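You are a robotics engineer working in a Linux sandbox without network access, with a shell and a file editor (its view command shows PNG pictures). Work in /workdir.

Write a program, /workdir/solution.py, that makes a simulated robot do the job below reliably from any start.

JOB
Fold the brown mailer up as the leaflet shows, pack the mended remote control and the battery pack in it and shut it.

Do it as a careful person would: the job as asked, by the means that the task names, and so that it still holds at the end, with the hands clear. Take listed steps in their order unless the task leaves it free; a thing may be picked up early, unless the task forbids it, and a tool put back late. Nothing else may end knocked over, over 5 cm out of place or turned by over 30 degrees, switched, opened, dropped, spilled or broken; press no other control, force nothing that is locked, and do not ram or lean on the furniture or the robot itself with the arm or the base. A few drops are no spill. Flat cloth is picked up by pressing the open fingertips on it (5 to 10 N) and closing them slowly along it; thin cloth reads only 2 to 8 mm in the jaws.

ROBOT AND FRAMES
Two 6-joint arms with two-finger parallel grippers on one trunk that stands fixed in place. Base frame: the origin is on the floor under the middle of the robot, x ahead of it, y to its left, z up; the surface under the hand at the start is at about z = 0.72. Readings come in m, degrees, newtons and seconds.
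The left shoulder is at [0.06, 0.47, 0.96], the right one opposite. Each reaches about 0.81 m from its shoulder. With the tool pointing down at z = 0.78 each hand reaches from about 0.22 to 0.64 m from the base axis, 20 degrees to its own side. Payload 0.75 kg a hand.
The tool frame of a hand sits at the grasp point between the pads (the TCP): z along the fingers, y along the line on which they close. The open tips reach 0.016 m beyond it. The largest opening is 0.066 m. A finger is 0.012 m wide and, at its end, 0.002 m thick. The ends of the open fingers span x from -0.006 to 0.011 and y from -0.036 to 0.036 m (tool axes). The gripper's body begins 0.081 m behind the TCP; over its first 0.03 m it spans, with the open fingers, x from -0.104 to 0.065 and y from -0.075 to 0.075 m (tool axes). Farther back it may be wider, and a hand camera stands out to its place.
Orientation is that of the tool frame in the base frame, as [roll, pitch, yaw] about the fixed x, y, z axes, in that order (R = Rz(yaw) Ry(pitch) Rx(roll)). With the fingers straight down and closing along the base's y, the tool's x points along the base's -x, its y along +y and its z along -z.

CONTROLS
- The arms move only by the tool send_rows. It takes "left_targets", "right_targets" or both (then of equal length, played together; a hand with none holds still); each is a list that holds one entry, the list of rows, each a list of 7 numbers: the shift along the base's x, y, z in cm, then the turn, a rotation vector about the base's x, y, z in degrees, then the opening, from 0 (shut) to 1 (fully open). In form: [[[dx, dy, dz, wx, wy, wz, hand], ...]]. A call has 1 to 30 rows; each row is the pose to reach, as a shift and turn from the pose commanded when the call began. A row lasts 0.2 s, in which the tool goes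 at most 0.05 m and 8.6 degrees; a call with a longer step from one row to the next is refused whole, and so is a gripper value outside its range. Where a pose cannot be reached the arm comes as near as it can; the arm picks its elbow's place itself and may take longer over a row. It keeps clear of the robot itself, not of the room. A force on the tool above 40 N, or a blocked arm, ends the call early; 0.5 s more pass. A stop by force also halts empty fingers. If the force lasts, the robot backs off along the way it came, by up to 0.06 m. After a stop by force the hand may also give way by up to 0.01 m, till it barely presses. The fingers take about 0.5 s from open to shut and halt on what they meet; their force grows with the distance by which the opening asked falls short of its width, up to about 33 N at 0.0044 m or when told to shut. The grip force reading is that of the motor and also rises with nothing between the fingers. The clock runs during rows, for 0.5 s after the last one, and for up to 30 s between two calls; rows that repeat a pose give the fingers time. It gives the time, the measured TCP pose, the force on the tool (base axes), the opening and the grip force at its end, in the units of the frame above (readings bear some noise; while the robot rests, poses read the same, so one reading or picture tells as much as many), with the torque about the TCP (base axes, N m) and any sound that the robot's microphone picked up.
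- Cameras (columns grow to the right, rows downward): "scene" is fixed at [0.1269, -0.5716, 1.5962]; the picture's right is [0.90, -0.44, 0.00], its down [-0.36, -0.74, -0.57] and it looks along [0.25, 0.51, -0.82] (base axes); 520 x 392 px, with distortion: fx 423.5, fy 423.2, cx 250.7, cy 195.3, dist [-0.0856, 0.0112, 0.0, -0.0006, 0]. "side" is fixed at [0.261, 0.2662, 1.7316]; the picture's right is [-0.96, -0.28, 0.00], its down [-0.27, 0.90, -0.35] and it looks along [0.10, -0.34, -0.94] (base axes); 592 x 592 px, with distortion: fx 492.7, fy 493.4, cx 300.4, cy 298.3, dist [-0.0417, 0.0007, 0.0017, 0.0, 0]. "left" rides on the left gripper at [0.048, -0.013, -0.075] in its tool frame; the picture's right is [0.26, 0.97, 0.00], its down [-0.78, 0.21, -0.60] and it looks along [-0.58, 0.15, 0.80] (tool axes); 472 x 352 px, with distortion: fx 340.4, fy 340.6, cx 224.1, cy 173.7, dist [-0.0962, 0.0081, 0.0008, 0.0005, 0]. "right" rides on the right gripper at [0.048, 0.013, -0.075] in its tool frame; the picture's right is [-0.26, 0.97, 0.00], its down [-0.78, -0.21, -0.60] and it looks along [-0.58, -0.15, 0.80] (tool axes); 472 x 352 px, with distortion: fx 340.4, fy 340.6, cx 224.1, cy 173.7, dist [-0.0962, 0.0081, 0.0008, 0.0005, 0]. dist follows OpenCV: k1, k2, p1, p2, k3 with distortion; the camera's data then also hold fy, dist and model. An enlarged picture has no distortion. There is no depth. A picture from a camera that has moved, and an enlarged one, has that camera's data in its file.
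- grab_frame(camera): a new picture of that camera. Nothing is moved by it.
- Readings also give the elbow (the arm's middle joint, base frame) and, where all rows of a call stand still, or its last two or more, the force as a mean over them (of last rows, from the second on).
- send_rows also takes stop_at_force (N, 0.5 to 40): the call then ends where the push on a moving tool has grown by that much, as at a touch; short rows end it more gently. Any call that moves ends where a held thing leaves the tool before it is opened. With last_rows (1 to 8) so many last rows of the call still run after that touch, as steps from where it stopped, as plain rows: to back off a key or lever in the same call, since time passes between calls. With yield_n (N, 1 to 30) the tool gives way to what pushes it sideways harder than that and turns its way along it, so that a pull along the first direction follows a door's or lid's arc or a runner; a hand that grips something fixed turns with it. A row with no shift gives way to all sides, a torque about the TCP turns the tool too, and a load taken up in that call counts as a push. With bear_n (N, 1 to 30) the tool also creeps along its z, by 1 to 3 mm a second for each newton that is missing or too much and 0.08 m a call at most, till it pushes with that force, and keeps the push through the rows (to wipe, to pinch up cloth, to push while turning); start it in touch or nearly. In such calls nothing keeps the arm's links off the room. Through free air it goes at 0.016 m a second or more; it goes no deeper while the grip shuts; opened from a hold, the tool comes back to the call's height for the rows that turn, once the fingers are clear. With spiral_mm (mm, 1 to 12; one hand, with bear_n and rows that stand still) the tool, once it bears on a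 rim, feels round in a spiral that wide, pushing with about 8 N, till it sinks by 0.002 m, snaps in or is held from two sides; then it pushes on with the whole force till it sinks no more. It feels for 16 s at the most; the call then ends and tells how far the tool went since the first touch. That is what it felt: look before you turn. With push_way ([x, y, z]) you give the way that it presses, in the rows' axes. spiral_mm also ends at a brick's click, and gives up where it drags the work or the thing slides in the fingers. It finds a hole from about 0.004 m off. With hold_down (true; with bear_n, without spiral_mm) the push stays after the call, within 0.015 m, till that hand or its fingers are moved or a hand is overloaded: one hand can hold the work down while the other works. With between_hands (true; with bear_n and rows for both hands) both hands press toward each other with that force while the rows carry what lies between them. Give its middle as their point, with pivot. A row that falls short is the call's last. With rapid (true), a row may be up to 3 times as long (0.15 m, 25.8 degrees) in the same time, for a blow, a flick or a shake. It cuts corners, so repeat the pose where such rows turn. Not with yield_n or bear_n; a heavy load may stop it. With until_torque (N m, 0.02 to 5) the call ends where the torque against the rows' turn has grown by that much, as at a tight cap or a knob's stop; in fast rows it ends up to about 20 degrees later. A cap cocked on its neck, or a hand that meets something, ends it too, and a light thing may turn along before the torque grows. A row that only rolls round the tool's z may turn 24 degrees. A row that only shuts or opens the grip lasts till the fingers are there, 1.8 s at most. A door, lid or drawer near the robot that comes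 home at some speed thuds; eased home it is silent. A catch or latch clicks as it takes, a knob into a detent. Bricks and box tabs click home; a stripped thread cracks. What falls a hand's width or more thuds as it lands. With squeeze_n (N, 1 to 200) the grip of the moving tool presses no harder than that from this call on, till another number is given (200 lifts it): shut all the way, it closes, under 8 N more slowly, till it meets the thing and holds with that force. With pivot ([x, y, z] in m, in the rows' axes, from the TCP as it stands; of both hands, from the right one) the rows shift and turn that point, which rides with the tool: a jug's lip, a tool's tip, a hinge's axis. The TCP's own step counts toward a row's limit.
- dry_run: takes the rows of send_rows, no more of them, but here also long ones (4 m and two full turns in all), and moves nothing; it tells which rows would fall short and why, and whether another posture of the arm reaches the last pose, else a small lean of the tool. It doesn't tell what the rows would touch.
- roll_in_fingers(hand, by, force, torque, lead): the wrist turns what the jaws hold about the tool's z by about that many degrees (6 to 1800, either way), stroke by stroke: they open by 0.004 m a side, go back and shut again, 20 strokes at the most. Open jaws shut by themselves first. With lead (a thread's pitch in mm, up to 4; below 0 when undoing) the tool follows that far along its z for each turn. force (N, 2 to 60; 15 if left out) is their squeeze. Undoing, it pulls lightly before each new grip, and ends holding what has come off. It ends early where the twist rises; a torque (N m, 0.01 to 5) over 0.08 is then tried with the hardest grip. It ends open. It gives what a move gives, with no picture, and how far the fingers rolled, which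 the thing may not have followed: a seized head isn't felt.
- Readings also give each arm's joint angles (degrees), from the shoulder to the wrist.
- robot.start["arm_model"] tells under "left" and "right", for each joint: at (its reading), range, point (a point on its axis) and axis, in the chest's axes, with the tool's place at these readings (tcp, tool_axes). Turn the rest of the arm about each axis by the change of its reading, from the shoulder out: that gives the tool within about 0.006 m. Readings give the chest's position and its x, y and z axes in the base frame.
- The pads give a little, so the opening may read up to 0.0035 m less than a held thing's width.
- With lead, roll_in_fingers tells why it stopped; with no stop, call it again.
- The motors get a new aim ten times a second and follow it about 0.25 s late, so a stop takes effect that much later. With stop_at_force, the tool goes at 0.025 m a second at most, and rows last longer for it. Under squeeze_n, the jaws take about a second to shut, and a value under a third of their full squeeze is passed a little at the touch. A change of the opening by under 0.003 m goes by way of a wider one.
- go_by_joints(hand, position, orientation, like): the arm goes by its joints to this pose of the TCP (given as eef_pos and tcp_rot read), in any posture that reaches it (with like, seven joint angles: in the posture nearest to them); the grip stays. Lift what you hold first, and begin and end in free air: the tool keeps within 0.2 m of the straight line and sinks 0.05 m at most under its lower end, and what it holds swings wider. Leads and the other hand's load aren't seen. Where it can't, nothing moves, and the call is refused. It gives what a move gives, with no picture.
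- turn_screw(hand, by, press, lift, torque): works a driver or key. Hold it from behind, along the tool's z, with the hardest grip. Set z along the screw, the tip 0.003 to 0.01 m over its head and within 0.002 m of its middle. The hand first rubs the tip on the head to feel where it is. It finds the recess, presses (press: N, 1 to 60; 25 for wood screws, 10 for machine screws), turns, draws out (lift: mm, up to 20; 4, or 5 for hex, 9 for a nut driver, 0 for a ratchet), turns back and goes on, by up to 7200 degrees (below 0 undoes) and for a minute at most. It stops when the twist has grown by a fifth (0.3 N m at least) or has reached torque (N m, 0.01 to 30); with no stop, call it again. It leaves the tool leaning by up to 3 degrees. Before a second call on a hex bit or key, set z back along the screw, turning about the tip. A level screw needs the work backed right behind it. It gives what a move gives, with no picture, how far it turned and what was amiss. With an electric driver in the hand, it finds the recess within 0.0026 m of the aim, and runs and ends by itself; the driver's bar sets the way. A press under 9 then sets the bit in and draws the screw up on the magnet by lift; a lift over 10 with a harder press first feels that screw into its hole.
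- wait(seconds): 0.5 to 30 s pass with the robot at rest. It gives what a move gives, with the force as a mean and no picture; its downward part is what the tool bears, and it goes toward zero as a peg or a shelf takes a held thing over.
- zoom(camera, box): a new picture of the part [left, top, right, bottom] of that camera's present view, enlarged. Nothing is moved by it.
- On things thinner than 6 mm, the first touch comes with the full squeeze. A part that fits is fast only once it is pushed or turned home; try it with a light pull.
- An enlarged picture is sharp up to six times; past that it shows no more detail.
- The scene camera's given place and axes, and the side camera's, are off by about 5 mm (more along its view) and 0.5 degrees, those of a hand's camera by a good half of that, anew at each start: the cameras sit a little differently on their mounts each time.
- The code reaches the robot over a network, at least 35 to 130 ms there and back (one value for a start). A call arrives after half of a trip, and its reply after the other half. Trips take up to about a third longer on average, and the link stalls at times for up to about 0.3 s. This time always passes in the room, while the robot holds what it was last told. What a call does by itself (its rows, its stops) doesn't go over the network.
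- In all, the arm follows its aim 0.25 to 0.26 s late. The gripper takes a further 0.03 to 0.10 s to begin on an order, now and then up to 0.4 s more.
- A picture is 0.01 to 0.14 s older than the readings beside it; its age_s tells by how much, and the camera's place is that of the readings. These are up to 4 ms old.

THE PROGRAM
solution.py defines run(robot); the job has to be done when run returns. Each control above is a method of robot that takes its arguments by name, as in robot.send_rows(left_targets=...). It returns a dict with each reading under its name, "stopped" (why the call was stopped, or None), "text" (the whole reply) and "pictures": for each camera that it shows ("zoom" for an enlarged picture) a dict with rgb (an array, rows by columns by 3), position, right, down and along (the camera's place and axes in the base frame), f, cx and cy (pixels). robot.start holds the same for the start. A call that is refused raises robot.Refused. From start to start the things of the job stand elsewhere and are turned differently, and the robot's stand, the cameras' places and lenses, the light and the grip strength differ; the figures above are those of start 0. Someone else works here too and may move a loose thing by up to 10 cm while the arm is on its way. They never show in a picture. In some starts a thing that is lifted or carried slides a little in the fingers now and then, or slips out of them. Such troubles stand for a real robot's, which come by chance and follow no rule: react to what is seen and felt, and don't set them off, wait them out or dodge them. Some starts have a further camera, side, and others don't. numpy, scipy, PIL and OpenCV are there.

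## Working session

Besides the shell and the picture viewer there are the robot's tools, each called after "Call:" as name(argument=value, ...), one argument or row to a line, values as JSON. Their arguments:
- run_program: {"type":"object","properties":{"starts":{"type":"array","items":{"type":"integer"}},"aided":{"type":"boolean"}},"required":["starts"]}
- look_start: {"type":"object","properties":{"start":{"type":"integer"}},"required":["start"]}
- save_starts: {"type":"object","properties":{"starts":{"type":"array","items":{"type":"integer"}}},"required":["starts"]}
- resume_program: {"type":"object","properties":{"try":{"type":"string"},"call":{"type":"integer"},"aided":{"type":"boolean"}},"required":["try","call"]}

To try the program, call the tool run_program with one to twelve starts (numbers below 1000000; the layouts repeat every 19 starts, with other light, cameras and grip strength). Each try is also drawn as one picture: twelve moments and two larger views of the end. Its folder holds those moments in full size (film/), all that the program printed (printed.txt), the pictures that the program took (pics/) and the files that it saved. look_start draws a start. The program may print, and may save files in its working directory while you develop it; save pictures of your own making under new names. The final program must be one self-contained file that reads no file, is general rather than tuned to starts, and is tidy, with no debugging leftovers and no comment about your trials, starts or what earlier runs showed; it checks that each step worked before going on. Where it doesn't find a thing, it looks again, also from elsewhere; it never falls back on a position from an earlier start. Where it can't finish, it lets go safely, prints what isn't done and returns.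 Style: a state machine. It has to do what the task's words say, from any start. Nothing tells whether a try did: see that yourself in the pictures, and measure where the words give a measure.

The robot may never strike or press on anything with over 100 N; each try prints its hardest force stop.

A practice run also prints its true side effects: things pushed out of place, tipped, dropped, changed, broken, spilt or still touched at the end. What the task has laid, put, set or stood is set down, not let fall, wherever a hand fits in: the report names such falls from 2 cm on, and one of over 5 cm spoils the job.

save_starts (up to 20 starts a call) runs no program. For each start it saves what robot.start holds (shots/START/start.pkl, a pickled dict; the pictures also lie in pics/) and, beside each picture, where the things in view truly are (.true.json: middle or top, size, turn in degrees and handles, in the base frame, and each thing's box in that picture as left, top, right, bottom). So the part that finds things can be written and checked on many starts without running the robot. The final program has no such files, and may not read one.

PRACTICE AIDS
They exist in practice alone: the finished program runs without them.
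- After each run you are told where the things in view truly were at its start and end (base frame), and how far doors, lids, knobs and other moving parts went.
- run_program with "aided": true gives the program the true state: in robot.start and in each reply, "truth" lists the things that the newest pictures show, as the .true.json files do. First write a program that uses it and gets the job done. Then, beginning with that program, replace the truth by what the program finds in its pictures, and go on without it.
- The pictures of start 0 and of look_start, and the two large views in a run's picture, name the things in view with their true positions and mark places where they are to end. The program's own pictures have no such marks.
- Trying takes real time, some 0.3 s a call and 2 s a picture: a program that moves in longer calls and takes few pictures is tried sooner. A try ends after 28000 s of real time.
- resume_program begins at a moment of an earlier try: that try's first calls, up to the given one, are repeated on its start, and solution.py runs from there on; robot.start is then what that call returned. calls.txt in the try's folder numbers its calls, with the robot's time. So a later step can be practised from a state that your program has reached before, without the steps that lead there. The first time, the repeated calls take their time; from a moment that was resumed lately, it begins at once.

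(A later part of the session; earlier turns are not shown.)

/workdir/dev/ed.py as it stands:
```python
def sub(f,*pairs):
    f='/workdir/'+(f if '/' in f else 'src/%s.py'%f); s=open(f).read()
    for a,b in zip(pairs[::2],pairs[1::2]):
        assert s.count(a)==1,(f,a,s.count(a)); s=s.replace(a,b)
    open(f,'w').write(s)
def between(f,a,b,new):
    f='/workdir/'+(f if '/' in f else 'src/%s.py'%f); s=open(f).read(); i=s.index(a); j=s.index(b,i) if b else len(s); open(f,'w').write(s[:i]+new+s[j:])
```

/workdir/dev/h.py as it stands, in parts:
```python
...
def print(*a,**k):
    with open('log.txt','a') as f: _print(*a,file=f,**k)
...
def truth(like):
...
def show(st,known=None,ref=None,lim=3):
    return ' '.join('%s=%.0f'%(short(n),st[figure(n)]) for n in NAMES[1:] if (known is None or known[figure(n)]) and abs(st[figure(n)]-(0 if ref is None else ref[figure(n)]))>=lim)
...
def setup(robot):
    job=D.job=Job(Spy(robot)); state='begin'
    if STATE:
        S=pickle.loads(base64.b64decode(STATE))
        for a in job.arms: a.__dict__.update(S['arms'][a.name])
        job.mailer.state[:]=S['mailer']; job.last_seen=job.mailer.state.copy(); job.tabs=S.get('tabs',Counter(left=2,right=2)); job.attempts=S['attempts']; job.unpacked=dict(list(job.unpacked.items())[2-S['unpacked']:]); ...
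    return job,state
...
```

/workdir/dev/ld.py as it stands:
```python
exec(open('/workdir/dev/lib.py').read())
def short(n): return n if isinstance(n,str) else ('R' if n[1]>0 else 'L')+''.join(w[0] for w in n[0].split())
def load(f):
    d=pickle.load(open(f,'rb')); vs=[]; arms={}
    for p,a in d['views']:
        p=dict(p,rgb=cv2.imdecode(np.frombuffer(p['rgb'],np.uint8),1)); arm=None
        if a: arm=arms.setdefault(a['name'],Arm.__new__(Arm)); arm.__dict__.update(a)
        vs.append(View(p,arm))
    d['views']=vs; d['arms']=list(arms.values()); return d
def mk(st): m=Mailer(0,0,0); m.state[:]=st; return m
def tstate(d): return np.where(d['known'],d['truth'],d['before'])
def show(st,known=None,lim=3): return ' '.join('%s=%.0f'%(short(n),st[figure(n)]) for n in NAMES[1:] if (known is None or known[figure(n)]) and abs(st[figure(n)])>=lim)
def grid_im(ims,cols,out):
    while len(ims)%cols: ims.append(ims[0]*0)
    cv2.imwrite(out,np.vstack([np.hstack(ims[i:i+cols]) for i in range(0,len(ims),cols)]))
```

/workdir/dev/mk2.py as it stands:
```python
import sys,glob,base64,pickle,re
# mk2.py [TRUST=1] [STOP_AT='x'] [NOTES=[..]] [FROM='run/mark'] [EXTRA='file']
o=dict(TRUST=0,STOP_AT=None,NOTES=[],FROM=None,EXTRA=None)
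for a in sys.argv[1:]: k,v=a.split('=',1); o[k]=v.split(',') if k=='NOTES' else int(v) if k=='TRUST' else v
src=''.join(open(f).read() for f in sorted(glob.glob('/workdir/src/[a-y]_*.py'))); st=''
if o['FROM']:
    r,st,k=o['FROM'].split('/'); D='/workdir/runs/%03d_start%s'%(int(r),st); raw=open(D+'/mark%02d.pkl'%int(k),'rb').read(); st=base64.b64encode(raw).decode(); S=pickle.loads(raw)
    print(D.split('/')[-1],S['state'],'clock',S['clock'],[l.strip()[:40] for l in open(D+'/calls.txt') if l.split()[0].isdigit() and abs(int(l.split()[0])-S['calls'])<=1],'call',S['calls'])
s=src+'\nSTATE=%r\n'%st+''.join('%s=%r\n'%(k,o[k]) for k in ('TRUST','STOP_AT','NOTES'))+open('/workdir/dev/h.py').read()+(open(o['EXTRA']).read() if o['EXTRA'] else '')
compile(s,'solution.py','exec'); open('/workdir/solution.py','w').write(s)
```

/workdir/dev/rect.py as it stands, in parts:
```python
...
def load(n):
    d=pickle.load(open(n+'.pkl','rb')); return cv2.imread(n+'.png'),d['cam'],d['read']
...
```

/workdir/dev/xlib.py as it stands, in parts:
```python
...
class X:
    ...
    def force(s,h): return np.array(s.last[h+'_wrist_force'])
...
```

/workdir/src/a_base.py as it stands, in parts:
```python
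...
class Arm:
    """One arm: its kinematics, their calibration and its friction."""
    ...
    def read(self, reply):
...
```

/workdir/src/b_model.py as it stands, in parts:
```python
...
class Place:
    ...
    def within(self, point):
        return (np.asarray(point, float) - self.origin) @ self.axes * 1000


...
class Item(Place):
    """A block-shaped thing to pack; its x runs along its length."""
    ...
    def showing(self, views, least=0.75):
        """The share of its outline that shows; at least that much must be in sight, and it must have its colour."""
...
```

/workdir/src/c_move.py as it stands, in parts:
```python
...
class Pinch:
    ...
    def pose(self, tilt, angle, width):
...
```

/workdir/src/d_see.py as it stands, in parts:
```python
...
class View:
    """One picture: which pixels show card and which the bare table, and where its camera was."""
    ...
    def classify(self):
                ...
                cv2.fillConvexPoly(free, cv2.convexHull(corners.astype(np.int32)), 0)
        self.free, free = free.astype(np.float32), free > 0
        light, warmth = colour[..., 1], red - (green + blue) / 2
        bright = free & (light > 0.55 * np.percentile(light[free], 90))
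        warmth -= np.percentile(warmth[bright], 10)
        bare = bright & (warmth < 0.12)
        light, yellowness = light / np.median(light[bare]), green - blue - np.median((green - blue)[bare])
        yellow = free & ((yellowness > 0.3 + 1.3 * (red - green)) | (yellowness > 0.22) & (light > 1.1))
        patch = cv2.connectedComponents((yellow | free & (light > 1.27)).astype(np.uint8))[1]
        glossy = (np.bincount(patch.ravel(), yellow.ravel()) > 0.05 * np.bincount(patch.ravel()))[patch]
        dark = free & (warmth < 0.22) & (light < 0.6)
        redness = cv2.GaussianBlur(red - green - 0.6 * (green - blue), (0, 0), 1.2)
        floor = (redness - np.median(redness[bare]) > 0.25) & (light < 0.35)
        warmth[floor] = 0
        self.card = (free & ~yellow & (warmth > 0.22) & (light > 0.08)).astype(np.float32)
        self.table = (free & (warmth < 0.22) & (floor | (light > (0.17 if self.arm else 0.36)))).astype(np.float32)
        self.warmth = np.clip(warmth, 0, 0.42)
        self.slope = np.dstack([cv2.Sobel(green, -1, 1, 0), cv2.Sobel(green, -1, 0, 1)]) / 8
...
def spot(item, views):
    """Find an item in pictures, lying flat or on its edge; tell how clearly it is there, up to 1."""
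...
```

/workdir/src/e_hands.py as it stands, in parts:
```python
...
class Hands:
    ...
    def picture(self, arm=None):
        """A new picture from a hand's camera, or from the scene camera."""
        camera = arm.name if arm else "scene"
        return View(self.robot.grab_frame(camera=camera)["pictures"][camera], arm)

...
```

```bash
cd /workdir; cat > /tmp/seq2.py <<'EOF'
import glob,cv2,numpy as np,sys
def tile(f,t,w=236,h=176):
    im=cv2.resize(cv2.imread(f)[::-1,::-1],(w,h)); cv2.putText(im,t,(4,14),0,0.45,(0,0,255),1); return im
def save(ims,n,name):
    while len(ims)%n: ims.append(ims[0]*0)
    cv2.imwrite('/workdir/view/'+name,np.vstack([np.hstack(ims[k:k+n]) for k in range(0,len(ims),n)]))
import json
ims=[]
for r,s in ((106,98),(106,110),(105,90),(100,64),(100,73)):
    D='/workdir/runs/%d_start%d'%(r,s)
    fs=sorted(glob.glob(D+'/pics/*.png'))
    k=[i for i,f in enumerate(fs) if i>45 and 'left' in f and json.load(open(f[:-4]+'.json'))['position'][2]<0.99][0]
    ims+=[tile(f,'%d %s'%(s,f.split('/')[-1][:8]),354,264) for f in fs[k-2:k+2]]
    L=[l.split() for l in open(D+'/calls.txt') if l[0].isdigit()]
    g=[i for i,l in enumerate(L) if l[3]=='grab_frame']; off=len(fs)-len(g); i0=g[k-1-off]
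    print(s,'from call',L[i0][0],' '.join((l[3][:2] if l[3]!='send_rows' else '')+'%.1f'%(float(l[1])-float(p[1])) for p,l in zip(L[i0:i0+55],L[i0+1:i0+56])))
save(ims,4,'jam.png')
fs=sorted(glob.glob('/workdir/runs/106_start112/pics/*.png'))
save([tile(f,f.split('/')[-1][:8]) for f in fs[-18:]],6,'s112.png')
EOF
python3 /tmp/seq2.py; sed -n '/^def lid_span/,/^def /p;/^def on_lid/,/^def /p' src/c_move.py; sed -n '/    def play/,/    def go(/p' src/a_base.py
```

```text
98 from call 359 10.8 0.9 0.8 0.8 1.9 1.8 0.9 0.8 0.9 4.4 2.2 1.9 2.6 1.9 3.9 gr0.1 gr0.2 8.2 1.0 0.8 0.9 1.8 1.9 0.8 0.9 0.8 4.1 1.9 2.1 1.9 1.9 2.5 1.9 3.5 gr0.1 gr0.2 8.5 3.7 2.9 gr0.1 gr0.2 3.5 0.9 0.8 0.8 1.9 3.1 0.8 3.4 wa7.6 2.3 1.4 1.9 3.1 gr0.1
110 from call 374 9.3 0.9 0.8 0.9 1.8 1.9 1.0 0.8 0.8 3.9 1.5 1.5 2.5 1.9 3.8 gr0.2 gr0.1 9.4 0.8 1.0 1.8 1.9 0.8 4.4 2.2 2.1 2.3 1.9 2.4 1.8 3.5 gr0.2 gr0.1 9.2 1.8 2.4 3.3 wa7.6 2.8 1.4 1.9 3.2 gr0.2 gr0.1 8.0 0.9 0.8 0.8 1.9 3.6 3.7 wa7.6 2.8 1.4 1.9
90 from call 326 9.0 0.8 1.8 1.8 0.8 0.8 0.8 3.9 2.0 0.9 go1.6 1.4 1.7 2.4 1.8 3.8 go0.9 gr0.1 gr0.1 5.8 3.6 2.8 gr0.1 gr0.2 4.3 1.8 1.8 0.8 0.8 0.8 4.4 1.4 1.4 2.2 1.9 2.4 1.8 3.9 gr0.0 gr0.2 5.2 0.8 0.8 0.8 1.8 2.5 0.8 3.7 wa7.6 2.2 1.4 1.9 3.0 gr0.1 gr0.1
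64 from call 323 9.9 1.0 0.8 1.0 1.9 1.8 0.8 0.9 0.8 3.9 2.0 1.0 go0.8 go1.2 0.8 1.0 2.5 1.8 3.9 go0.8 gr0.2 gr0.1 7.6 0.9 0.8 1.8 1.9 0.8 0.8 0.9 4.4 2.2 2.0 1.9 0.9 go1.7 0.9 1.4 1.9 2.4 wa8.6 2.2 3.4 go0.9 gr0.1 gr0.2 3.0
73 from call 310 9.0 0.8 0.8 0.8 1.8 1.8 4.3 1.2 go0.8 go1.5 1.3 1.3 1.4 1.9 1.8 1.9 2.3 wa8.6 2.0 3.5 go0.8 gr0.1 gr0.1 8.0 0.8 3.9 2.8 gr0.1 gr0.1 3.1 0.8 0.8 0.8 1.8 1.8 3.8 1.5 2.0 2.0 1.8 1.8 2.5 wa8.6 2.0 3.4 gr0.3 gr0.1 3.3
def on_lid(back, lid, x, along, flap=0, beyond=0, off=0):
    """A point along the lid, or beyond it on the tuck flap, off the outer side."""
    s, c = sincos(np.cumsum([back, lid, flap]))
    lengths = vec(LID_Y - WALL_Y, along, beyond)
    return vec(x, WALL_Y + lengths @ c + off * s[2], CARD / 2 + lengths @ s - off * c[2])


class Pinch:
    """One finger presses the flat card down; the other takes the rim beyond a crease and lifts it."""

    def __init__(self, anchor, bearing, axes, hinge, crease, askew=False):
        self.anchor, self.across, self.axes = anchor, turn(Z, bearing) @ Y, axes
        self.hinge, self.crease, self.askew = vec(*hinge, CARD / 2), crease, askew

    def pose(self, tilt, angle, width):
        lean = turn(np.cross(Z, self.across), tilt)
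        across, axes = lean @ self.across, lean @ self.axes
        rim = self.anchor - across * (width + 3) + self.askew * 5 * np.cross(self.across, Z)
        lifted = self.hinge + turn(self.crease, angle) @ (rim - self.hinge)
        T = turn(self.crease, angle / 2 if self.askew else angle)
        foot = self.anchor + heel(T @ axes)
        T = spin(np.cross(unit(T @ (rim - self.anchor)), unit(lifted - (foot if self.askew else self.anchor)))) @ T
        T = turn(T @ Z, self.askew * np.interp(angle, [0, 6, 35, 50], [0, 2, 2, 0.6])) @ T
        closing = np.linalg.norm(rim - self.anchor) - np.linalg.norm(lifted - self.anchor)
        return foot - T @ across * (width + 2 - closing) / 2, T @ axes


SIDE_PINCH = Pinch(vec(154, -4.7, CARD), 33, stance(33, 90, 180), (TOP_X, 0), -Y, askew=True)
BACK_PINCH = Pinch(vec(100.6, 54.05, CARD), 176, stance(-4, 92, 0), (0, WALL_Y), X)
FRONT_PINCH = Pinch(vec(70, -56.5, CARD), 0, stance(0, 80, 0), (0, -WALL_Y), -X)


def lid_fork(angle):
def lid_span(back, lid, flap=None, width=66):
    """One finger on the outside of the lid; the other on the tuck flap or else that far ahead, above the front wall."""
    on_top = on_lid(back, lid, 15, 82, off=2)
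    span = turn(X, 196) @ Y * width if flap is None else on_lid(back, lid, 15, 114, flap, 31, 2) - on_top
    axes = turn(X, np.degrees(np.arctan2(-span[2], -span[1]))) @ stance(0, np.interp(lid, [0, 40], [27, 38]), 180)
    return on_top + span / 2, axes, min(np.linalg.norm(span) / 66, 1)


# To slide the mailer by a side wall, flat or locked: the fingertips' place, the hand's axes and its push.
FLAT_SIDE = vec(128, 10, 4.5), stance(4, 60, 0), -7 * Z
LOCKED_SIDE = vec(103, 0, 30), stance(0, 42, 0), -4 * X

# Shut fingers under the inner side wall: x, z, and the push along x and z.
SIDE_RAISE = [(220, 5, -1, 0), (211, 17, -2.5, 1), (196, 31, -2.5, 1), (174, 43, -2.5, 1), (160, 63, -2.5, 1.5),
              (143, 77, -2, 0.7), (126, 84, -1.6, 0), (97, 88, -1.6, -0.3), (78, 86.5, -1.5, -1), (64, 81, -1.2, -2),
              (56, 70, -1, -2.6)]

# The side wall rolled down between the jaws: its three creases, the inner finger's reach along the inner wall,
# the hand's elevation and roll, the x of the outer finger, and the push along x and z.
SIDE_ROLL = np.array([
    (48, 42, 3, 33, 72, -83, 200, -0.5, 0), (68, 48, 3, 33, 72, -90, 200, -1.2, -0.3),
    (84, 58, 4, 33, 72, -90, 200, -1.6, -1), (88, 70, 5, 33, 72, -90, 200, -1.6, -2),
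    (89, 81, 8, 33, 72, -90, 200, -1.2, -3), (90, 90, 11, 35, 72, -90, 115, -1, -3),
    (90, 97, 20, 42, 78, -90, 104, -2, -4), (90, 98, 38, 48, 87, -90, 101, -2, -4),
    (90, 98, 58, 50, 95, -90, 100.2, -2, -3), (90, 88, 83, 50, 92.5, -90, 100, -2, -1),
    (90, 78, 102, 50, 89, -90, 99.7, -2, -1)])
# The same for a wall that has been rolled in and has sprung out again: the outer finger sets it upright first.
SIDE_REROLL = np.array([
    (52, 55, 42, 28, 66, -61, 200, 0, 0), (52, 55, 61, 48, 60, -61, 133, 0, -1),
    (70, 55, 46, 47, 60, -61, 116, -3, 0), (90, 55, 30, 43, 62, -63, 101, -3.5, 0),
    (90, 60, 50, 45, 75, -76, 101, -3, -2.5), (90, 72, 64, 48, 85, -85, 100.5, -2, -3.5),
    (90, 86, 70, 50, 94, -90, 100.2, -2, -3), *SIDE_ROLL[9:]])
# To work the tabs home, the jaws rock inward on the wall and slide down it by turns: squeeze, lean and push.
SIDE_ROCKING = [(7, 0, 9), (16, 7, 15), (7, 0, 12), (20, 8, 18), (8, 0, 14)]


def side_roll(table, share):
    def play(self, *ways, **options):
        """Send the rows of one or two hands."""
        count, first = max(len(way.rows) for way in ways), 0
        for way in ways:
            way.stay(count - len(way.rows))
        while first < count:
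            first += self.send(ways, first, **options)

    def settle(self, *arms, within=0.001, tries=3):
        """Bring hands that stand in free air closely to where they were sent."""
        for _ in range(tries):
            off = [arm for arm in arms if np.linalg.norm(arm.miss()) > within]
            if not off:
                return
            for arm in off:
                arm.correct()
            self.play(*[Way(arm).stay() for arm in off])

    def go(self, *ways, within=0.001):
```

View /workdir/view/jam.png

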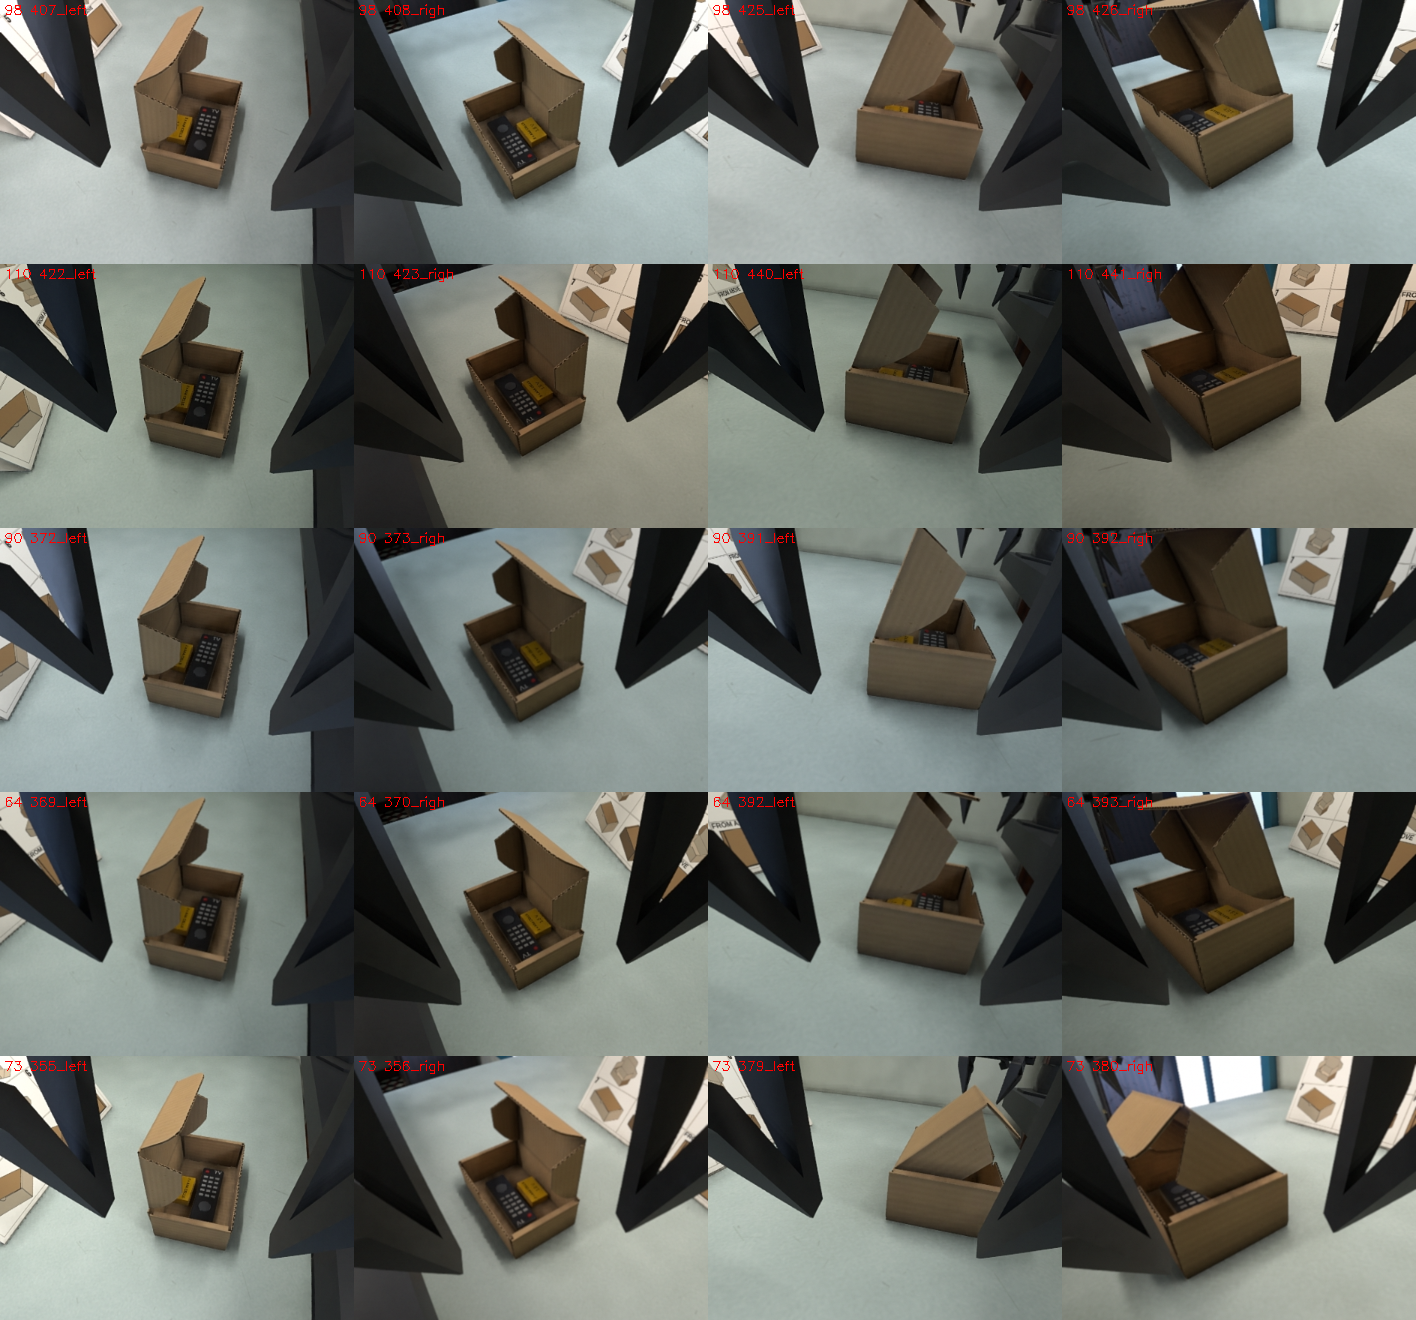

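View /workdir/view/s112.png

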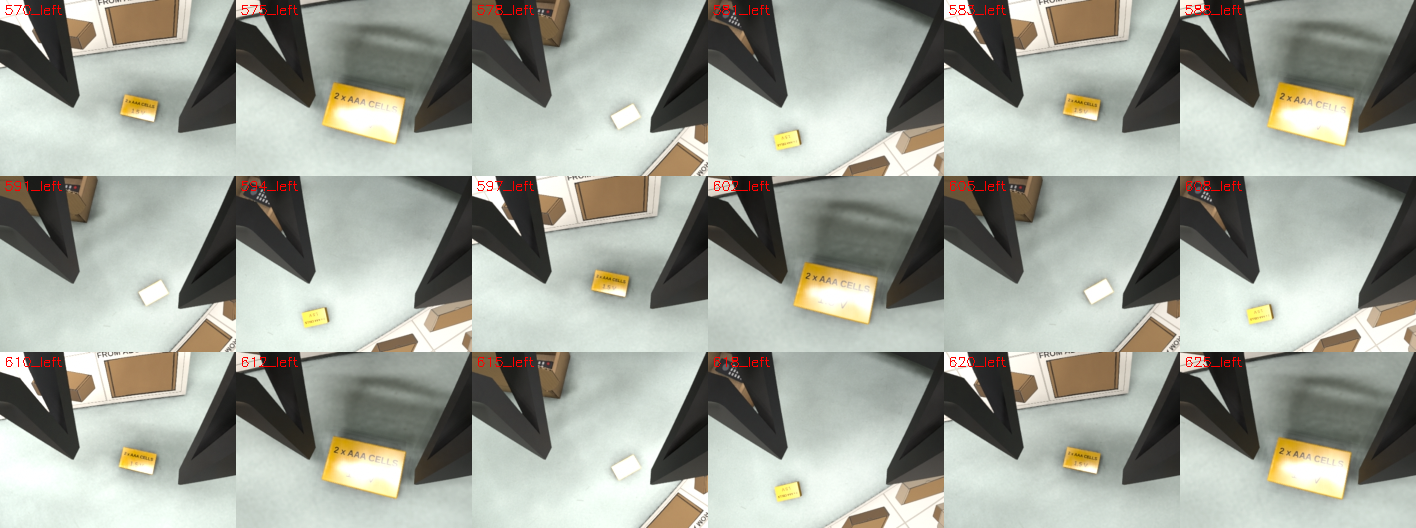

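```bash
cd /workdir && cat > /tmp/shut3.py <<'EOF'
@fin
def run(robot):
    job,_=setup(robot)
    for a in job.arms: a.read(robot.start)
    job.picture(); job.picture(job.right)
    tr,kn=truth(job.mailer.state); job.mailer.state[:]=tr; print(tr[:3],show(tr,kn))
    for a in job.arms: print(a.name,job.mailer.within(a.pose(a.q)[0][None]),a.opening*1000,a.force@job.mailer.axes)
EOF
python3 dev/mk2.py FROM=100/64/99 EXTRA=/tmp/shut3.py; cat dev/dry2.py | head -50; sed -n '/^class Item/,/^# ---/p' src/b_model.py; sed -n '/^class Stroke/,/^def /p' src/c_move.py | grep -n -A4 "def miss"
```

```text
100_start64 shut clock 0 ['1 2.8 s send_rows'] call 0
# dry run of the production moves: perfect arms; reach, slab, table, card, hand-hand
exec(open('/workdir/dev/lib.py').read()); import traceback
g=open('/workdir/dev/geo.py').read(); exec(g[g.index('def boxpts'):])
from scipy.spatial import cKDTree
EXEMPT={'raise_back':'back lid flap wing','fold_front':'front','fold_back':'back lid flap wing','fold_ear':'ear','right_front':'front','right_back':'back','crease_side':'outer top inner ear','raise_side':'outer top inner ear','roll_side':'outer top inner ear','clamp':'front','unclamp':'front','fold_flap':'flap','fold_wing':'wing','pinch_wing':'wing lid','shut_lid':'lid flap wing back','pinch_up':'top inner'}
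def short(n): return n if isinstance(n,str) else ('R' if n[1]>0 else 'L')+''.join(w[0] for w in n[0].split())
def dry(k,off=(0,0,0),lim=6,only=None,setup=None,state='begin'):
    class Rb: start=pickle.load(open('/workdir/shots/%d/start.pkl'%k,'rb')); Refused=KeyError
    t=json.load(open(glob.glob('/workdir/shots/%d/pics/*scene.true.json'%k)[0])); t=t if isinstance(t,list) else t.get('things',t)
    for f in glob.glob('/workdir/shots/%d/pics/*.true.json'%k): u=json.load(open(f)); t+=u if isinstance(u,list) else u['things']
    T={x['name']:x for x in t}; secs=[0]; seen=set()
    def play(s,*ways,**o):
        n=max(len(w.rows) for w in ways); secs[0]+=0.2*n+0.6; worst={}; st=[f for f in traceback.extract_stack() if f.filename.endswith(('e_hands.py','f_job.py'))]; fn=[f.name for f in st]
        ex=' '.join(EXEMPT.get(f,'') for f in fn).split(); m=job.mailer; FR=m.frames()
        def put(k,v,i,l=''):
            if k not in worst or v<worst[k][0]: worst[k]=(round(float(v)),i,str(l))
        for w in ways: w.stay(n-len(w.rows))
        for i in range(n):
            for w in ways: a=w.arm; a.q=a.goal=w.rows[i][0]; a.grip=w.rows[i][1]; a.push=w.rows[i][2]; a.opening=0.066*a.grip
            if only and not set(only)&set(fn): continue
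            C={}
            for h,a in s.arms.items(): tip,R=a.pose(); P,L=handpts(66*a.grip,-a.side); C[h]=tip*1000+P@R.T,L
            for w in ways:
                a=w.arm; P,L=C[a.name]; h=a.name[0]; q=a.q
                put(h+'room',np.degrees(min((q-JOINT_LOW).min(),(JOINT_HIGH-q).min(),abs(q[4]),q[2]-0.3)),i,np.degrees(q).round())
                mm=(L!='tip')&(L!='fing'); z=P[mm,2]-720; put(h+'table',z.min(),i,L[mm][z.argmin()])
                kk=np.maximum(P[:,0]-185,P[:,2]-840); put(h+'slab',kk.min(),i,L[kk.argmin()])
                for name,Rp,tp,poly in zip(NAMES,*FR,OUTLINES):
                    if abs(Rp[2,2]-1)<1e-3 and tp[2]<725 or any(z in str(name) for z in ex): continue
                    p=(P-tp)@Rp; mm=(np.abs(p[:,2]-1.5)<9)&(L!='tip')
                    if mm.any(): sd=polyd(p[mm,:2],poly); dd=np.hypot(np.maximum(sd,0),p[mm,2]-1.5)-1.5; put(h+':'+short(name),dd.min()+4,i,L[mm][dd.argmin()])
            D=cKDTree(C['left'][0]).query(C['right'][0][::2])[0]; put('hands',D.min()-4-20*('survey' in fn),i,C['right'][1][::2][D.argmin()])
        if s.__dict__.get('width') and a.grip==0: a.opening=s.width/1000
        if fn[-1]=='nip': ways[0].arm.opening=0.06
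        bad={k:v for k,v in worst.items() if v[0]<lim}; key=(st[-1].lineno,tuple(bad))
        if bad and key not in seen: seen.add(key); print(k,'>'.join(fn[1:]),st[-1].lineno,'of',n,bad)
    Body.play=play; Body.regain=Body.take=Body.settle=lambda s,*a,**k:None; Body.wait=lambda s,t:secs.__setitem__(0,secs[0]+t)
    job=Job(Rb); G0=globals(); G0['job']=job; job.picture=lambda arm=None:None; first=[1]; G=globals()
    def measure(m,v,c,e):
        if m['front']>80 and first: first.pop(); m.state[:3]+=off; 
        if m['back ear',-1]>80 and m['front']==86: m['front']=m['back']=80
        job.body.width=0; job.tabs.update(left=2*(only!=['press_side']),right=2*(only!=['press_side'])); return True
    def search(m,*a): x=T['brown mailer']; m.state[:3]=(*np.array(x['centre'][:2])*1000,x['yaw']) if job.attempts['find the flat mailer']<2 else m.state[:3]
    def spot(it,v): x=[T[n] for n in T if it.name in n][0]; it.state[:]=(*np.array(x['centre'][:2])*1000,x['yaw']+90*(it.colour=='dark')) if not job.attempts['set the %s aside'%it.name] else it.state; job.body.width=it.size[int(it.colour=='dark' or job.mailer['front']<1)]; return True
    Item.showing=lambda *a:1; G.update(climb=lambda *a:0,measure=measure,search=search,spot=spot,fit=lambda *a,**k:None)
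    def rec(): traceback.print_exc(limit=-4); raise GiveUp('dry')
    job.recover=lambda:(_ for _ in ()).throw(GiveUp('dry'))
    add=Way.add
    def add2(s,q):
        try: add0(s,q)
class Item(Place):
    """A block-shaped thing to pack; its x runs along its length."""

    def __init__(self, name, colour, length, width, height):
        super().__init__(420, -340, 0)      # where the search for it begins
        self.name, self.colour = name, colour
        self.postures = (length, width, height), (length, height, width)
        self.size = self.postures[0]

    def solid(self):
        length, width, height = self.size
        corners = [(x * length / 2, y * width / 2, z) for x in (-1, 1) for y in (-1, 1) for z in (1, height - 1)]
        return corners @ self.axes.T + self.origin * 1000

    def contrast(self, view, gaps):
        """How much it stands out at the visible points of its outline, between places these gaps (mm) to both sides."""
        hull = cv2.convexHull(view.project(self.solid()).astype(np.float32))[:, 0]
        sides = np.roll(hull, -1, axis=0) - hull
        lengths = np.linalg.norm(sides, axis=1) + 1e-6
        along = (np.arange(OUTLINE_POINTS) + 0.5) / OUTLINE_POINTS * lengths.sum()
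        k = np.searchsorted(np.cumsum(lengths), along)
        ways = sides[k] / lengths[k, None]
        points = hull[k] + ways * (along - np.cumsum(lengths)[k] + lengths[k])[:, None]
        scale = view.focal[0] / np.linalg.norm(self.origin * 1000 - view.place)
        out = ways[:, ::-1] * [1, -1] * np.multiply(gaps, scale)[:, None, None]
        inner, outer = (sample(view.tones[self.colour], points + side * out) for side in (-1, 1))
        free = sample(view.free, points - out) * sample(view.free, points + out) > 0.9
        return (inner - outer)[free]

    def cover(self, views):
        return sum(np.clip(self.contrast(view, (1.2, 3, 7)), -0.1, 0.4).sum() for view in views) * 10

    def showing(self, views, least=0.75):
        """The share of its outline that shows; at least that much must be in sight, and it must have its colour."""
        steps = np.concatenate([self.contrast(view, [3]) for view in views])
        votes = sum(view.poll(view.votes[self.colour], [self.solid()]) for view in views)
        area = sum(view.poll(view.free, [self.solid()]) for view in views)
        self.q = len(steps) / OUTLINE_POINTS / len(views), votes / (area + 1), np.median(np.r_[steps, 0])
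        if len(steps) < least * OUTLINE_POINTS * len(views) or votes < 0:
            return 0
        return np.mean(steps > 0.18)
17:    def miss(self):
18-        return self.arm.miss() @ self.frame * 1000
19-
20-    def world(self, point, axes):
21-        tip = self.tip if point is None else self.mailer.origin + self.frame @ point / 1000
```

Call:
resume_program(
  try="100_start64",
  call=334,
  aided=true,
)

```text
start 64: the program ran to its end; ended at 747 s after 2 calls; force stops 0; side effects: post box lid is still touched; post box flap is still touched; post box right roll is still touched; picture: runs/107_start64/film.png
truly, at the start (base frame, m): brown mailer middle [0.295, 0.055, 0.721], turned -86.0 degrees; mended remote control middle [0.278, -0.357, 0.728], turned -94.0 degrees; brown mailer inside top [0.299, 0.055, 0.723], turned -86.0 degrees; battery pack middle [0.424, -0.351, 0.728], turned -101.0 degrees; brown mailer back wall middle [0.384, 0.061, 0.721], turned to -0.0 degrees (shut 90.0, open 0.0); brown mailer right back ear middle [0.391, -0.06, 0.721], turned to 0.0 degrees (shut 90.0, open 0.0); brown mailer right outer wall middle [0.303, -0.074, 0.721], turned to -0.0 degrees (shut 90.0, open 0.0); brown mailer lid middle [0.472, 0.066, 0.721], turned to -0.0 degrees (shut 90.0, open 0.0); brown mailer front wall middle [0.206, 0.049, 0.721], turned to 0.0 degrees (shut 90.0, open 0.0); brown mailer right wall top middle [0.305, -0.107, 0.721], turned to 0.0 degrees (shut 90.0, open 0.0); brown mailer right inner wall middle [0.307, -0.141, 0.721], turned to 0.0 degrees (shut 90.0, open 0.0); brown mailer right lid wing middle [0.48, -0.043, 0.721], turned to 0.0 degrees (shut 90.0, open 0.0); brown mailer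 left back ear middle [0.375, 0.182, 0.721], turned to 0.0 degrees (shut 90.0, open 0.0); brown mailer right front ear middle [0.215, -0.071, 0.721], turned to -0.0 degrees (shut 90.0, open 0.0); brown mailer left outer wall middle [0.287, 0.184, 0.721], turned to -0.0 degrees (shut 90.0, open 0.0); brown mailer left lid wing middle [0.466, 0.176, 0.721], turned to 0.0 degrees (shut 90.0, open 0.0)
truly, at the end (base frame, m): brown mailer middle [0.358, 0.0, 0.722], turned -89.0 degrees; mended remote control middle [0.349, -0.003, 0.731], turned 180.0 degrees; brown mailer inside top [0.362, 0.0, 0.723], turned -89.0 degrees; battery pack middle [0.391, 0.0, 0.731], turned 92.0 degrees; brown mailer tuck flap middle [0.345, 0.0, 0.851], turned to 132.0 degrees (shut 90.0, open 0.0); brown mailer right wall top middle [0.36, -0.095, 0.782], turned to 93.8 degrees (shut 90.0, open 0.0); brown mailer right front ear middle [0.327, -0.096, 0.751], turned to 89.5 degrees (shut 90.0, open 0.0); brown mailer right lid wing middle [0.367, -0.086, 0.818], turned to 93.3 degrees (shut 90.0, open 0.0); brown mailer lid middle [0.384, 0.0, 0.83], turned to 32.8 degrees (shut 90.0, open 0.0); brown mailer right outer wall middle [0.361, -0.099, 0.752], turned to 89.7 degrees (shut 90.0, open 0.0); brown mailer right inner wall middle [0.36, -0.092, 0.752], turned to 86.7 degrees (shut 90.0, open 0.0); brown mailer left lid wing middle [0.362, 0.086, 0.818], turned to 91.9 degrees (shut 90.0, open 0.0); brown mailer right back ear middle [0.393, -0.094, 0.75], turned to 89.6 degrees (shut 90.0, open 0.0); brown mailer left wall top middle [0.356, 0.095, 0.783], turned to 82.8 degrees (shut 90.0, open 0.0); brown mailer front wall middle [0.298, -0.002, 0.752], turned to 88.2 degrees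 (shut 90.0, open 0.0); brown mailer left inner wall middle [0.356, 0.091, 0.753], turned to 96.5 degrees (shut 90.0, open 0.0)
truly, parts that move: brown mailer back wall turns from 90 (shut) to 0 (open) degrees: -0 at the start, -0 to 84.3 on the way, 84.3 at the end; brown mailer right back ear turns from 90 (shut) to 0 (open) degrees: 0 at the start, 0 to 89.6 on the way, 89.6 at the end; brown mailer right outer wall turns from 90 (shut) to 0 (open) degrees: -0 at the start, -0 to 90 on the way, 89.7 at the end; brown mailer lid turns from 90 (shut) to 0 (open) degrees: -0 at the start, -0 to 33.5 on the way, 32.8 at the end; brown mailer front wall turns from 90 (shut) to 0 (open) degrees: 0 at the start, 0 to 88.2 on the way, 88.2 at the end; brown mailer right wall top turns from 90 (shut) to 0 (open) degrees: 0 at the start, 0 to 93.8 on the way, 93.8 at the end; brown mailer right inner wall turns from 90 (shut) to 0 (open) degrees: 0 at the start, 0 to 100 on the way, 86.7 at the end; brown mailer right lid wing turns from 90 (shut) to 0 (open) degrees: 0 at the start, 0 to 94 on the way, 93.3 at the end
[364.1  -1.6 -88.6] front=88 back=91 lid=33 flap=132 Rfe=90 Rbe=90 Rw=93 Ro=90 Rt=94 Ri=87 Lw=92 Lt=83 Li=96
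left [[-15.9   0.4 126. ]] 29.5 [2.4 2.8 3. ]
right [[ 86.  -34.8  68. ]] 39.6 [-0.   2.8 13.1]
```

```bash
cd /workdir && cut -c1-170 runs/102_start64/printed.txt | head -16; sed -n 50,80p dev/dry2.py; cat > /tmp/gl.py <<'EOF'
import glob,numpy as np,cv2
from PIL import Image
for n in ('575','578','588','583','625'):
    rgb=np.array(Image.open('/workdir/runs/106_start112/pics/%s_left.png'%n).convert('RGB'))
    g=rgb[...,1]; print(n,'table',np.median(rgb[g>120],0),'max',rgb.max((0,1)))
    if n in('588',):
        y=352-2*113; print(rgb[y,130:330:8].T)
EOF
python3 /tmp/gl.py
```

```text
look01 727s [366.5  -2.4 -89.9] front=88 back=84 lid=7 flap=53 Rfe=90 Rw=94 Ro=90 Rt=79 Ri=100 Lfe=90 Lbe=90 Lw=92 Lo=90 Lt=83 Li=96 | err [-0.5  0.4 -0.1]  q0.90 
-- m1 shut (call 9)
   lid:1660 r [ 0.4 -0.3  1.1] F [ 4. -1. 17.] op 40 | o [-0.2 -0.1  0.3] [-2. -5.  2.] box [0.4 0.5 0. ] ba=84 li=8 fl=53 Rw=94 Lw=92 tip [ 17. 208.]
   lid:1639 l [0.6 6.2 6.6] F [2. 0. 3.] op 36 | o [0.3 0.  1.1] [ 4. -1. 16.] box [0.3 0.6 0. ] ba=87 li=33 fl=119 Rw=94 Lw=92 tip [-22. 115.]
   lid:1645 l [1.  3.6 5.2] F [2. 1. 3.] op 36 | o [0.3 0.1 1.1] [ 2. -1. 16.] box [ 0.3  0.7 -0. ] ba=87 li=44 fl=118 Rw=94 Lw=92 tip [-31.  98.]
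   lid:1645 l [1.3 0.5 2.2] F [-0. -2.  6.] op 37 | o [0.3 0.4 1. ] [ 4. -2. 16.] box [ 0.3  0.6 -0. ] ba=87 li=58 fl=117 Rw=94 Lw=92 tip [-38.  73.]
   lid:1645 l [1.5 0.1 0.8] F [2. 0. 4.] op 39 | o [0.3 0.5 1.1] [ 4. -2. 16.] box [ 0.3  1.  -0.2] ba=87 li=71 fl=113 Rw=94 Lw=92 tip [-43.  50.]
   lid:1651 l [-1.4  4.5  0.1] F [1. 2. 4.] op 66 | o [0.3 0.6 1.1] [ 3. -1. 16.] box [0.1 0.1 0.3] ba=88 li=79 fl=96 Rw=94 Lw=92 tip [-57.  34.]
   lid:1667 r [-0.5 -0.   0.2] F [-2.  3. -3.] op 40 | o [-1.5  4.  -0.4] [1. 1. 3.] box [-0.1  0.1 -0. ] ba=88 li=79 fl=96 Rw=94 Lw=92 tip [-56.  33.]
   lid:1671 l [-0.9 -1.  -1.7] F [-1. -1. 13.] op 66 | o [ 0.  -0.4  0.4] [-0.  1. -3.] box [-0.1  0.1 -0. ] ba=88 li=94 fl=85 Rw=94? Lw=92 tip [-55.   3.]
   lid:1673 l [2.4 1.5 2.3] F [ 2.  2. -2.] op 66 | o [ 0.4 -1.   1.1] [-1.  2. -2.] box [-0.   0.5  0.1] ba=88 li=94 fl=51? Rw=94 Lw=92 tip [-86.  14.]
look02 766s [366.5  -2.  -89.9] back=88 lid=94 Rbe=90 Rw=94 Lw=92 | err [-0.   0.  -0.1] lid=-5 Rbe=-90 Rw=-4 Ro=4 Lo=4 q0.91 
The mailer is folded, packed and shut.
   end r [ 0.3 -0.  -0.8] F [ 3. -2. -2.] op 66 | o [0.7 2.1 2.2] [ 0.  0. -3.] box [0.  0.  0.1] ba=88 li=94 fl=90? Rw=94 Lw=92 tip [-51.   3.]
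   20s r [-1.6  1.   0.9] F [ 1. -1. -0.] op 66 | o [1.6 2.7 5.9] [-0.  1. -1.] box [0.  0.  0.1] ba=88 li=94 fl=90? Rw=94 Lw=92 tip [-51.   3.]

        try: add0(s,q)
        except Trouble: print(k,'UNREACHABLE',[(f.name,f.lineno) for f in traceback.extract_stack() if f.filename.endswith(('e_hands.py','f_job.py'))][1:],None if q is None else np.degrees(q),np.degrees(s.q)); raise
    Way.add=add2
    def sw2(s,tip,R,grip=None):
        if s.arm.joints_for(np.asarray(tip,float),R) is None: print(k,'UNREACH swing',s.arm.name,tip,R[:,2],[(f.name,f.lineno) for f in traceback.extract_stack() if f.filename.endswith(('e_hands.py','f_job.py'))][1:])
        return sw0(s,tip,R,grip)
    Way.swing=sw2
    if setup: setup(job)
    job.run(state); print(k,'%.0f s'%secs[0])
add0=Way.add; sw0=Way.swing
if __name__=='__main__':
    for k in eval(sys.argv[1]): dry(k,*[eval(a) for a in sys.argv[2:]])
575 table [205. 213. 201.] max [255 255 255]
578 table [200. 211. 202.] max [255 255 255]
588 table [208. 215. 204.] max [255 255 255]
[[228 255 250 255 255 255 255 254 255 254 254 255 255 255 255 255 255 255
  255 253 213 165 176 196 201]
 [191 255 246 254 255 255 255 255 255 255 253 255 255 255 255 255 255 254
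  234 203 184 174 185 206 211]
 [114 204 234 249 243 240 245 245 250 254 253 255 255 255 255 254 254 215
  148  60 108 168 178 198 204]]
583 table [207. 216. 207.] max [255 255 255]
625 table [198. 205. 194.] max [255 255 255]
```

```bash
cd /workdir && sed -n '/    def send(/,/    def play/p' src/a_base.py; cat > /tmp/e3.py <<'EOF'
exec(open('/workdir/dev/ed.py').read())
sub('d_see','''        patch = cv2.connectedComponents((yellow | free & (light > 1.27)).astype(np.uint8))[1]
''','''        glare = free & ((light > 1.27) | (colour[..., 0] > 250) & (red - green > -0.01) & (light > 1.05))
        patch = cv2.connectedComponents((yellow | glare).astype(np.uint8))[1]
''')
EOF
cat > /tmp/it.py <<'EOF'
import sys,json,glob
exec(open('/workdir/dev/ld.py').read())
from PIL import Image
S=pickle.load(open('/workdir/runs/100_start74/mark99.pkl','rb')); a=Arm.__new__(Arm); a.__dict__.update(S['arms']['left']); a.opening=0.066
a.offsets,a.stand,a.mount=np.zeros((3,6))
for n in ('570','575','578','588','602','612','625'):
    f='/workdir/runs/106_start112/pics/%s_left'%n
    p=json.load(open(f+'.json')); p['rgb']=np.array(Image.open(f+'.png').convert('RGB')); v=View(p,a)
    it=Item("battery pack", "yellow", 56, 34, 16); s=spot(it,[v]); print(n,'spot %.2f'%s,'local %.2f'%it.showing([v],0.3),it.state,it.size,np.round(it.q,2))
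EOF
python3 /tmp/it.py; python3 /tmp/e3.py; python3 /tmp/it.py
```

```text
    def send(self, ways, first, **options):
        """Send up to 30 rows in one call; tell how many of them ran."""
        targets, aims, long_rows = {}, {}, False
        for way in ways:
            arm, rows = way.arm, []
            before = arm.aim
            for q, grip, push in way.rows[first:first + 30]:
                tcp, R = arm.command(q, push)
                rows.append([*((tcp - arm.aim[0]) * 100), *np.degrees(log_turn(R @ arm.aim[1].T)), grip])
                long_rows |= np.linalg.norm(tcp - before[0]) > 0.049
                long_rows |= np.linalg.norm(log_turn(R @ before[1].T)) > 0.148
                before, arm.grip = (tcp, R), grip
            targets[arm.name + "_targets"] = [np.array(rows).tolist()]
            aims[arm] = before
        if long_rows:
            targets["rapid"] = True
        self.take(self.robot.send_rows(**targets, **options))
        for arm, aim in aims.items():
            arm.aim = aim
        stop = self.reply["stopped"] or ""
        if not stop and "out of reach" not in self.reply["text"]:
            return len(rows)
        row = re.search(r"row (\d+)", stop)
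        done = int(row.group(1)) if row else len(rows)
        for way in ways:
            way.arm.goal, way.arm.grip, way.arm.push = way.rows[first + done - 1]
        self.resume(aims, stop)
        return done

    def resume(self, moving, stop):
        """Take the hands up again after a call that was cut short."""
        harmless = "left the tool" in stop or not stop
        if stop:
            self.halted()
        for arm in moving:
            self.steer(arm, *(arm.command(arm.goal, arm.push) if harmless else arm.command(arm.q, np.zeros(3))))
        if not harmless:
            raise Trouble(stop)
        for arm in self.arms.values():
            if arm.lost:
                self.play(Way(arm).stay())
        if stop and self.carrier:
            raise Slip(stop)

    def play(self, *ways, **options):
570 spot 1.00 local 1.00 [554. 337. 134.] (56, 34, 16) [1.  0.4 1.3]
575 spot 0.00 local 0.00 [557. 341. 135.] (56, 34, 16) [ 1.  -0.3  1.2]
578 spot 0.00 local 0.00 [685. 331.  90.] (56, 34, 16) [ 0.3 -1.   0. ]
588 spot 0.00 local 0.00 [557.  342.  134.5] (56, 34, 16) [ 1.  -0.3  1.4]
602 spot 0.00 local 0.00 [557. 342. 134.] (56, 34, 16) [ 1.  -0.2  1.3]
612 spot 0.00 local 0.00 [557. 341. 135.] (56, 34, 16) [ 1.  -0.2  1.3]
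625 spot 0.00 local 0.00 [557.  342.  134.5] (56, 34, 16) [ 1.  -0.2  1.3]
570 spot 1.00 local 1.00 [554. 337. 134.] (56, 34, 16) [1.  0.7 1.3]
575 spot 1.00 local 1.00 [557. 341. 135.] (56, 34, 16) [1.  0.7 1.2]
578 spot 0.00 local 0.00 [685. 331.  90.] (56, 34, 16) [ 0.3 -1.   0. ]
588 spot 1.00 local 1.00 [557.  342.  134.5] (56, 34, 16) [1.  0.7 1.4]
602 spot 1.00 local 1.00 [557. 342. 134.] (56, 34, 16) [1.  0.7 1.3]
612 spot 1.00 local 1.00 [557. 341. 135.] (56, 34, 16) [1.  0.7 1.3]
625 spot 1.00 local 1.00 [557.  342.  134.5] (56, 34, 16) [1.  0.7 1.3]
```

Call:
resume_program(
  try="100_start64",
  call=339,
  aided=true,
)

```text
start 64: the program ran to its end; ended at 752 s after 2 calls; force stops 0; side effects: post box lid is still touched; post box flap is still touched; post box right dust is still touched; post box right roll is still touched; picture: runs/108_start64/film.png
truly, at the start (base frame, m): brown mailer middle [0.295, 0.055, 0.721], turned -86.0 degrees; mended remote control middle [0.278, -0.357, 0.728], turned -94.0 degrees; brown mailer inside top [0.299, 0.055, 0.723], turned -86.0 degrees; battery pack middle [0.424, -0.351, 0.728], turned -101.0 degrees; brown mailer back wall middle [0.384, 0.061, 0.721], turned to -0.0 degrees (shut 90.0, open 0.0); brown mailer right back ear middle [0.391, -0.06, 0.721], turned to 0.0 degrees (shut 90.0, open 0.0); brown mailer right outer wall middle [0.303, -0.074, 0.721], turned to -0.0 degrees (shut 90.0, open 0.0); brown mailer lid middle [0.472, 0.066, 0.721], turned to -0.0 degrees (shut 90.0, open 0.0); brown mailer front wall middle [0.206, 0.049, 0.721], turned to 0.0 degrees (shut 90.0, open 0.0); brown mailer right wall top middle [0.305, -0.107, 0.721], turned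 to 0.0 degrees (shut 90.0, open 0.0); brown mailer right inner wall middle [0.307, -0.141, 0.721], turned to 0.0 degrees (shut 90.0, open 0.0); brown mailer right lid wing middle [0.48, -0.043, 0.721], turned to 0.0 degrees (shut 90.0, open 0.0); brown mailer left back ear middle [0.375, 0.182, 0.721], turned to 0.0 degrees (shut 90.0, open 0.0); brown mailer right front ear middle [0.215, -0.071, 0.721], turned to -0.0 degrees (shut 90.0, open 0.0); brown mailer left outer wall middle [0.287, 0.184, 0.721], turned to -0.0 degrees (shut 90.0, open 0.0); brown mailer left lid wing middle [0.466, 0.176, 0.721], turned to 0.0 degrees (shut 90.0, open 0.0)
truly, at the end (base frame, m): brown mailer middle [0.357, -0.001, 0.721], turned -88.0 degrees; mended remote control middle [0.347, -0.003, 0.731], turned -180.0 degrees; brown mailer inside top [0.361, -0.001, 0.723], turned -88.0 degrees; brown mailer tuck flap middle [0.344, -0.002, 0.849], turned to 135.9 degrees (shut 90.0, open 0.0); brown mailer right wall top middle [0.36, -0.096, 0.782], turned to 93.0 degrees (shut 90.0, open 0.0); brown mailer lid middle [0.381, 0.0, 0.829], turned to 34.0 degrees (shut 90.0, open 0.0); brown mailer right lid wing middle [0.365, -0.086, 0.817], turned to 93.9 degrees (shut 90.0, open 0.0); brown mailer right front ear middle [0.326, -0.097, 0.751], turned to 89.5 degrees (shut 90.0, open 0.0); brown mailer right outer wall middle [0.36, -0.1, 0.752], turned to 89.6 degrees (shut 90.0, open 0.0); brown mailer right inner wall middle [0.359, -0.093, 0.752], turned to 86.6 degrees (shut 90.0, open 0.0); brown mailer left lid wing middle [0.359, 0.085, 0.817], turned to 91.9 degrees (shut 90.0, open 0.0); brown mailer left wall top middle [0.354, 0.094, 0.783], turned to 82.8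 degrees (shut 90.0, open 0.0); brown mailer left inner wall middle [0.354, 0.09, 0.753], turned to 96.5 degrees (shut 90.0, open 0.0); brown mailer front wall middle [0.297, -0.003, 0.752], turned to 88.2 degrees (shut 90.0, open 0.0); brown mailer left outer wall middle [0.353, 0.097, 0.752], turned to 89.6 degrees (shut 90.0, open 0.0); brown mailer back wall middle [0.415, 0.001, 0.752], turned to 91.3 degrees (shut 90.0, open 0.0)
truly, parts that move: brown mailer back wall turns from 90 (shut) to 0 (open) degrees: -0 at the start, -0 to 91.3 on the way, 91.3 at the end; brown mailer right back ear turns from 90 (shut) to 0 (open) degrees: 0 at the start, 0 to 0 on the way, 0 at the end; brown mailer right outer wall turns from 90 (shut) to 0 (open) degrees: -0 at the start, -0 to 89.7 on the way, 89.6 at the end; brown mailer lid turns from 90 (shut) to 0 (open) degrees: -0 at the start, -0 to 34 on the way, 34 at the end; brown mailer front wall turns from 90 (shut) to 0 (open) degrees: 0 at the start, 0 to 88.2 on the way, 88.2 at the end; brown mailer right wall top turns from 90 (shut) to 0 (open) degrees: 0 at the start, 0 to 93.7 on the way, 93 at the end; brown mailer right inner wall turns from 90 (shut) to 0 (open) degrees: 0 at the start, 0 to 86.7 on the way, 86.6 at the end; brown mailer right lid wing turns from 90 (shut) to 0 (open) degrees: 0 at the start, 0 to 93.9 on the way, 93.9 at the end
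[362.8  -2.4 -88.3] front=88 back=91 lid=34 flap=136 Rfe=90 Rw=94 Ro=90 Rt=93 Ri=87 Lw=92 Lo=90 Lt=83 Li=96
left [[-15.2  -2.  117.8]] 37.3 [-0.9  4.5 14. ]
right [[ 85.2 -34.3  67.6]] 39.699999999999996 [-1.   1.5  6.9]
```

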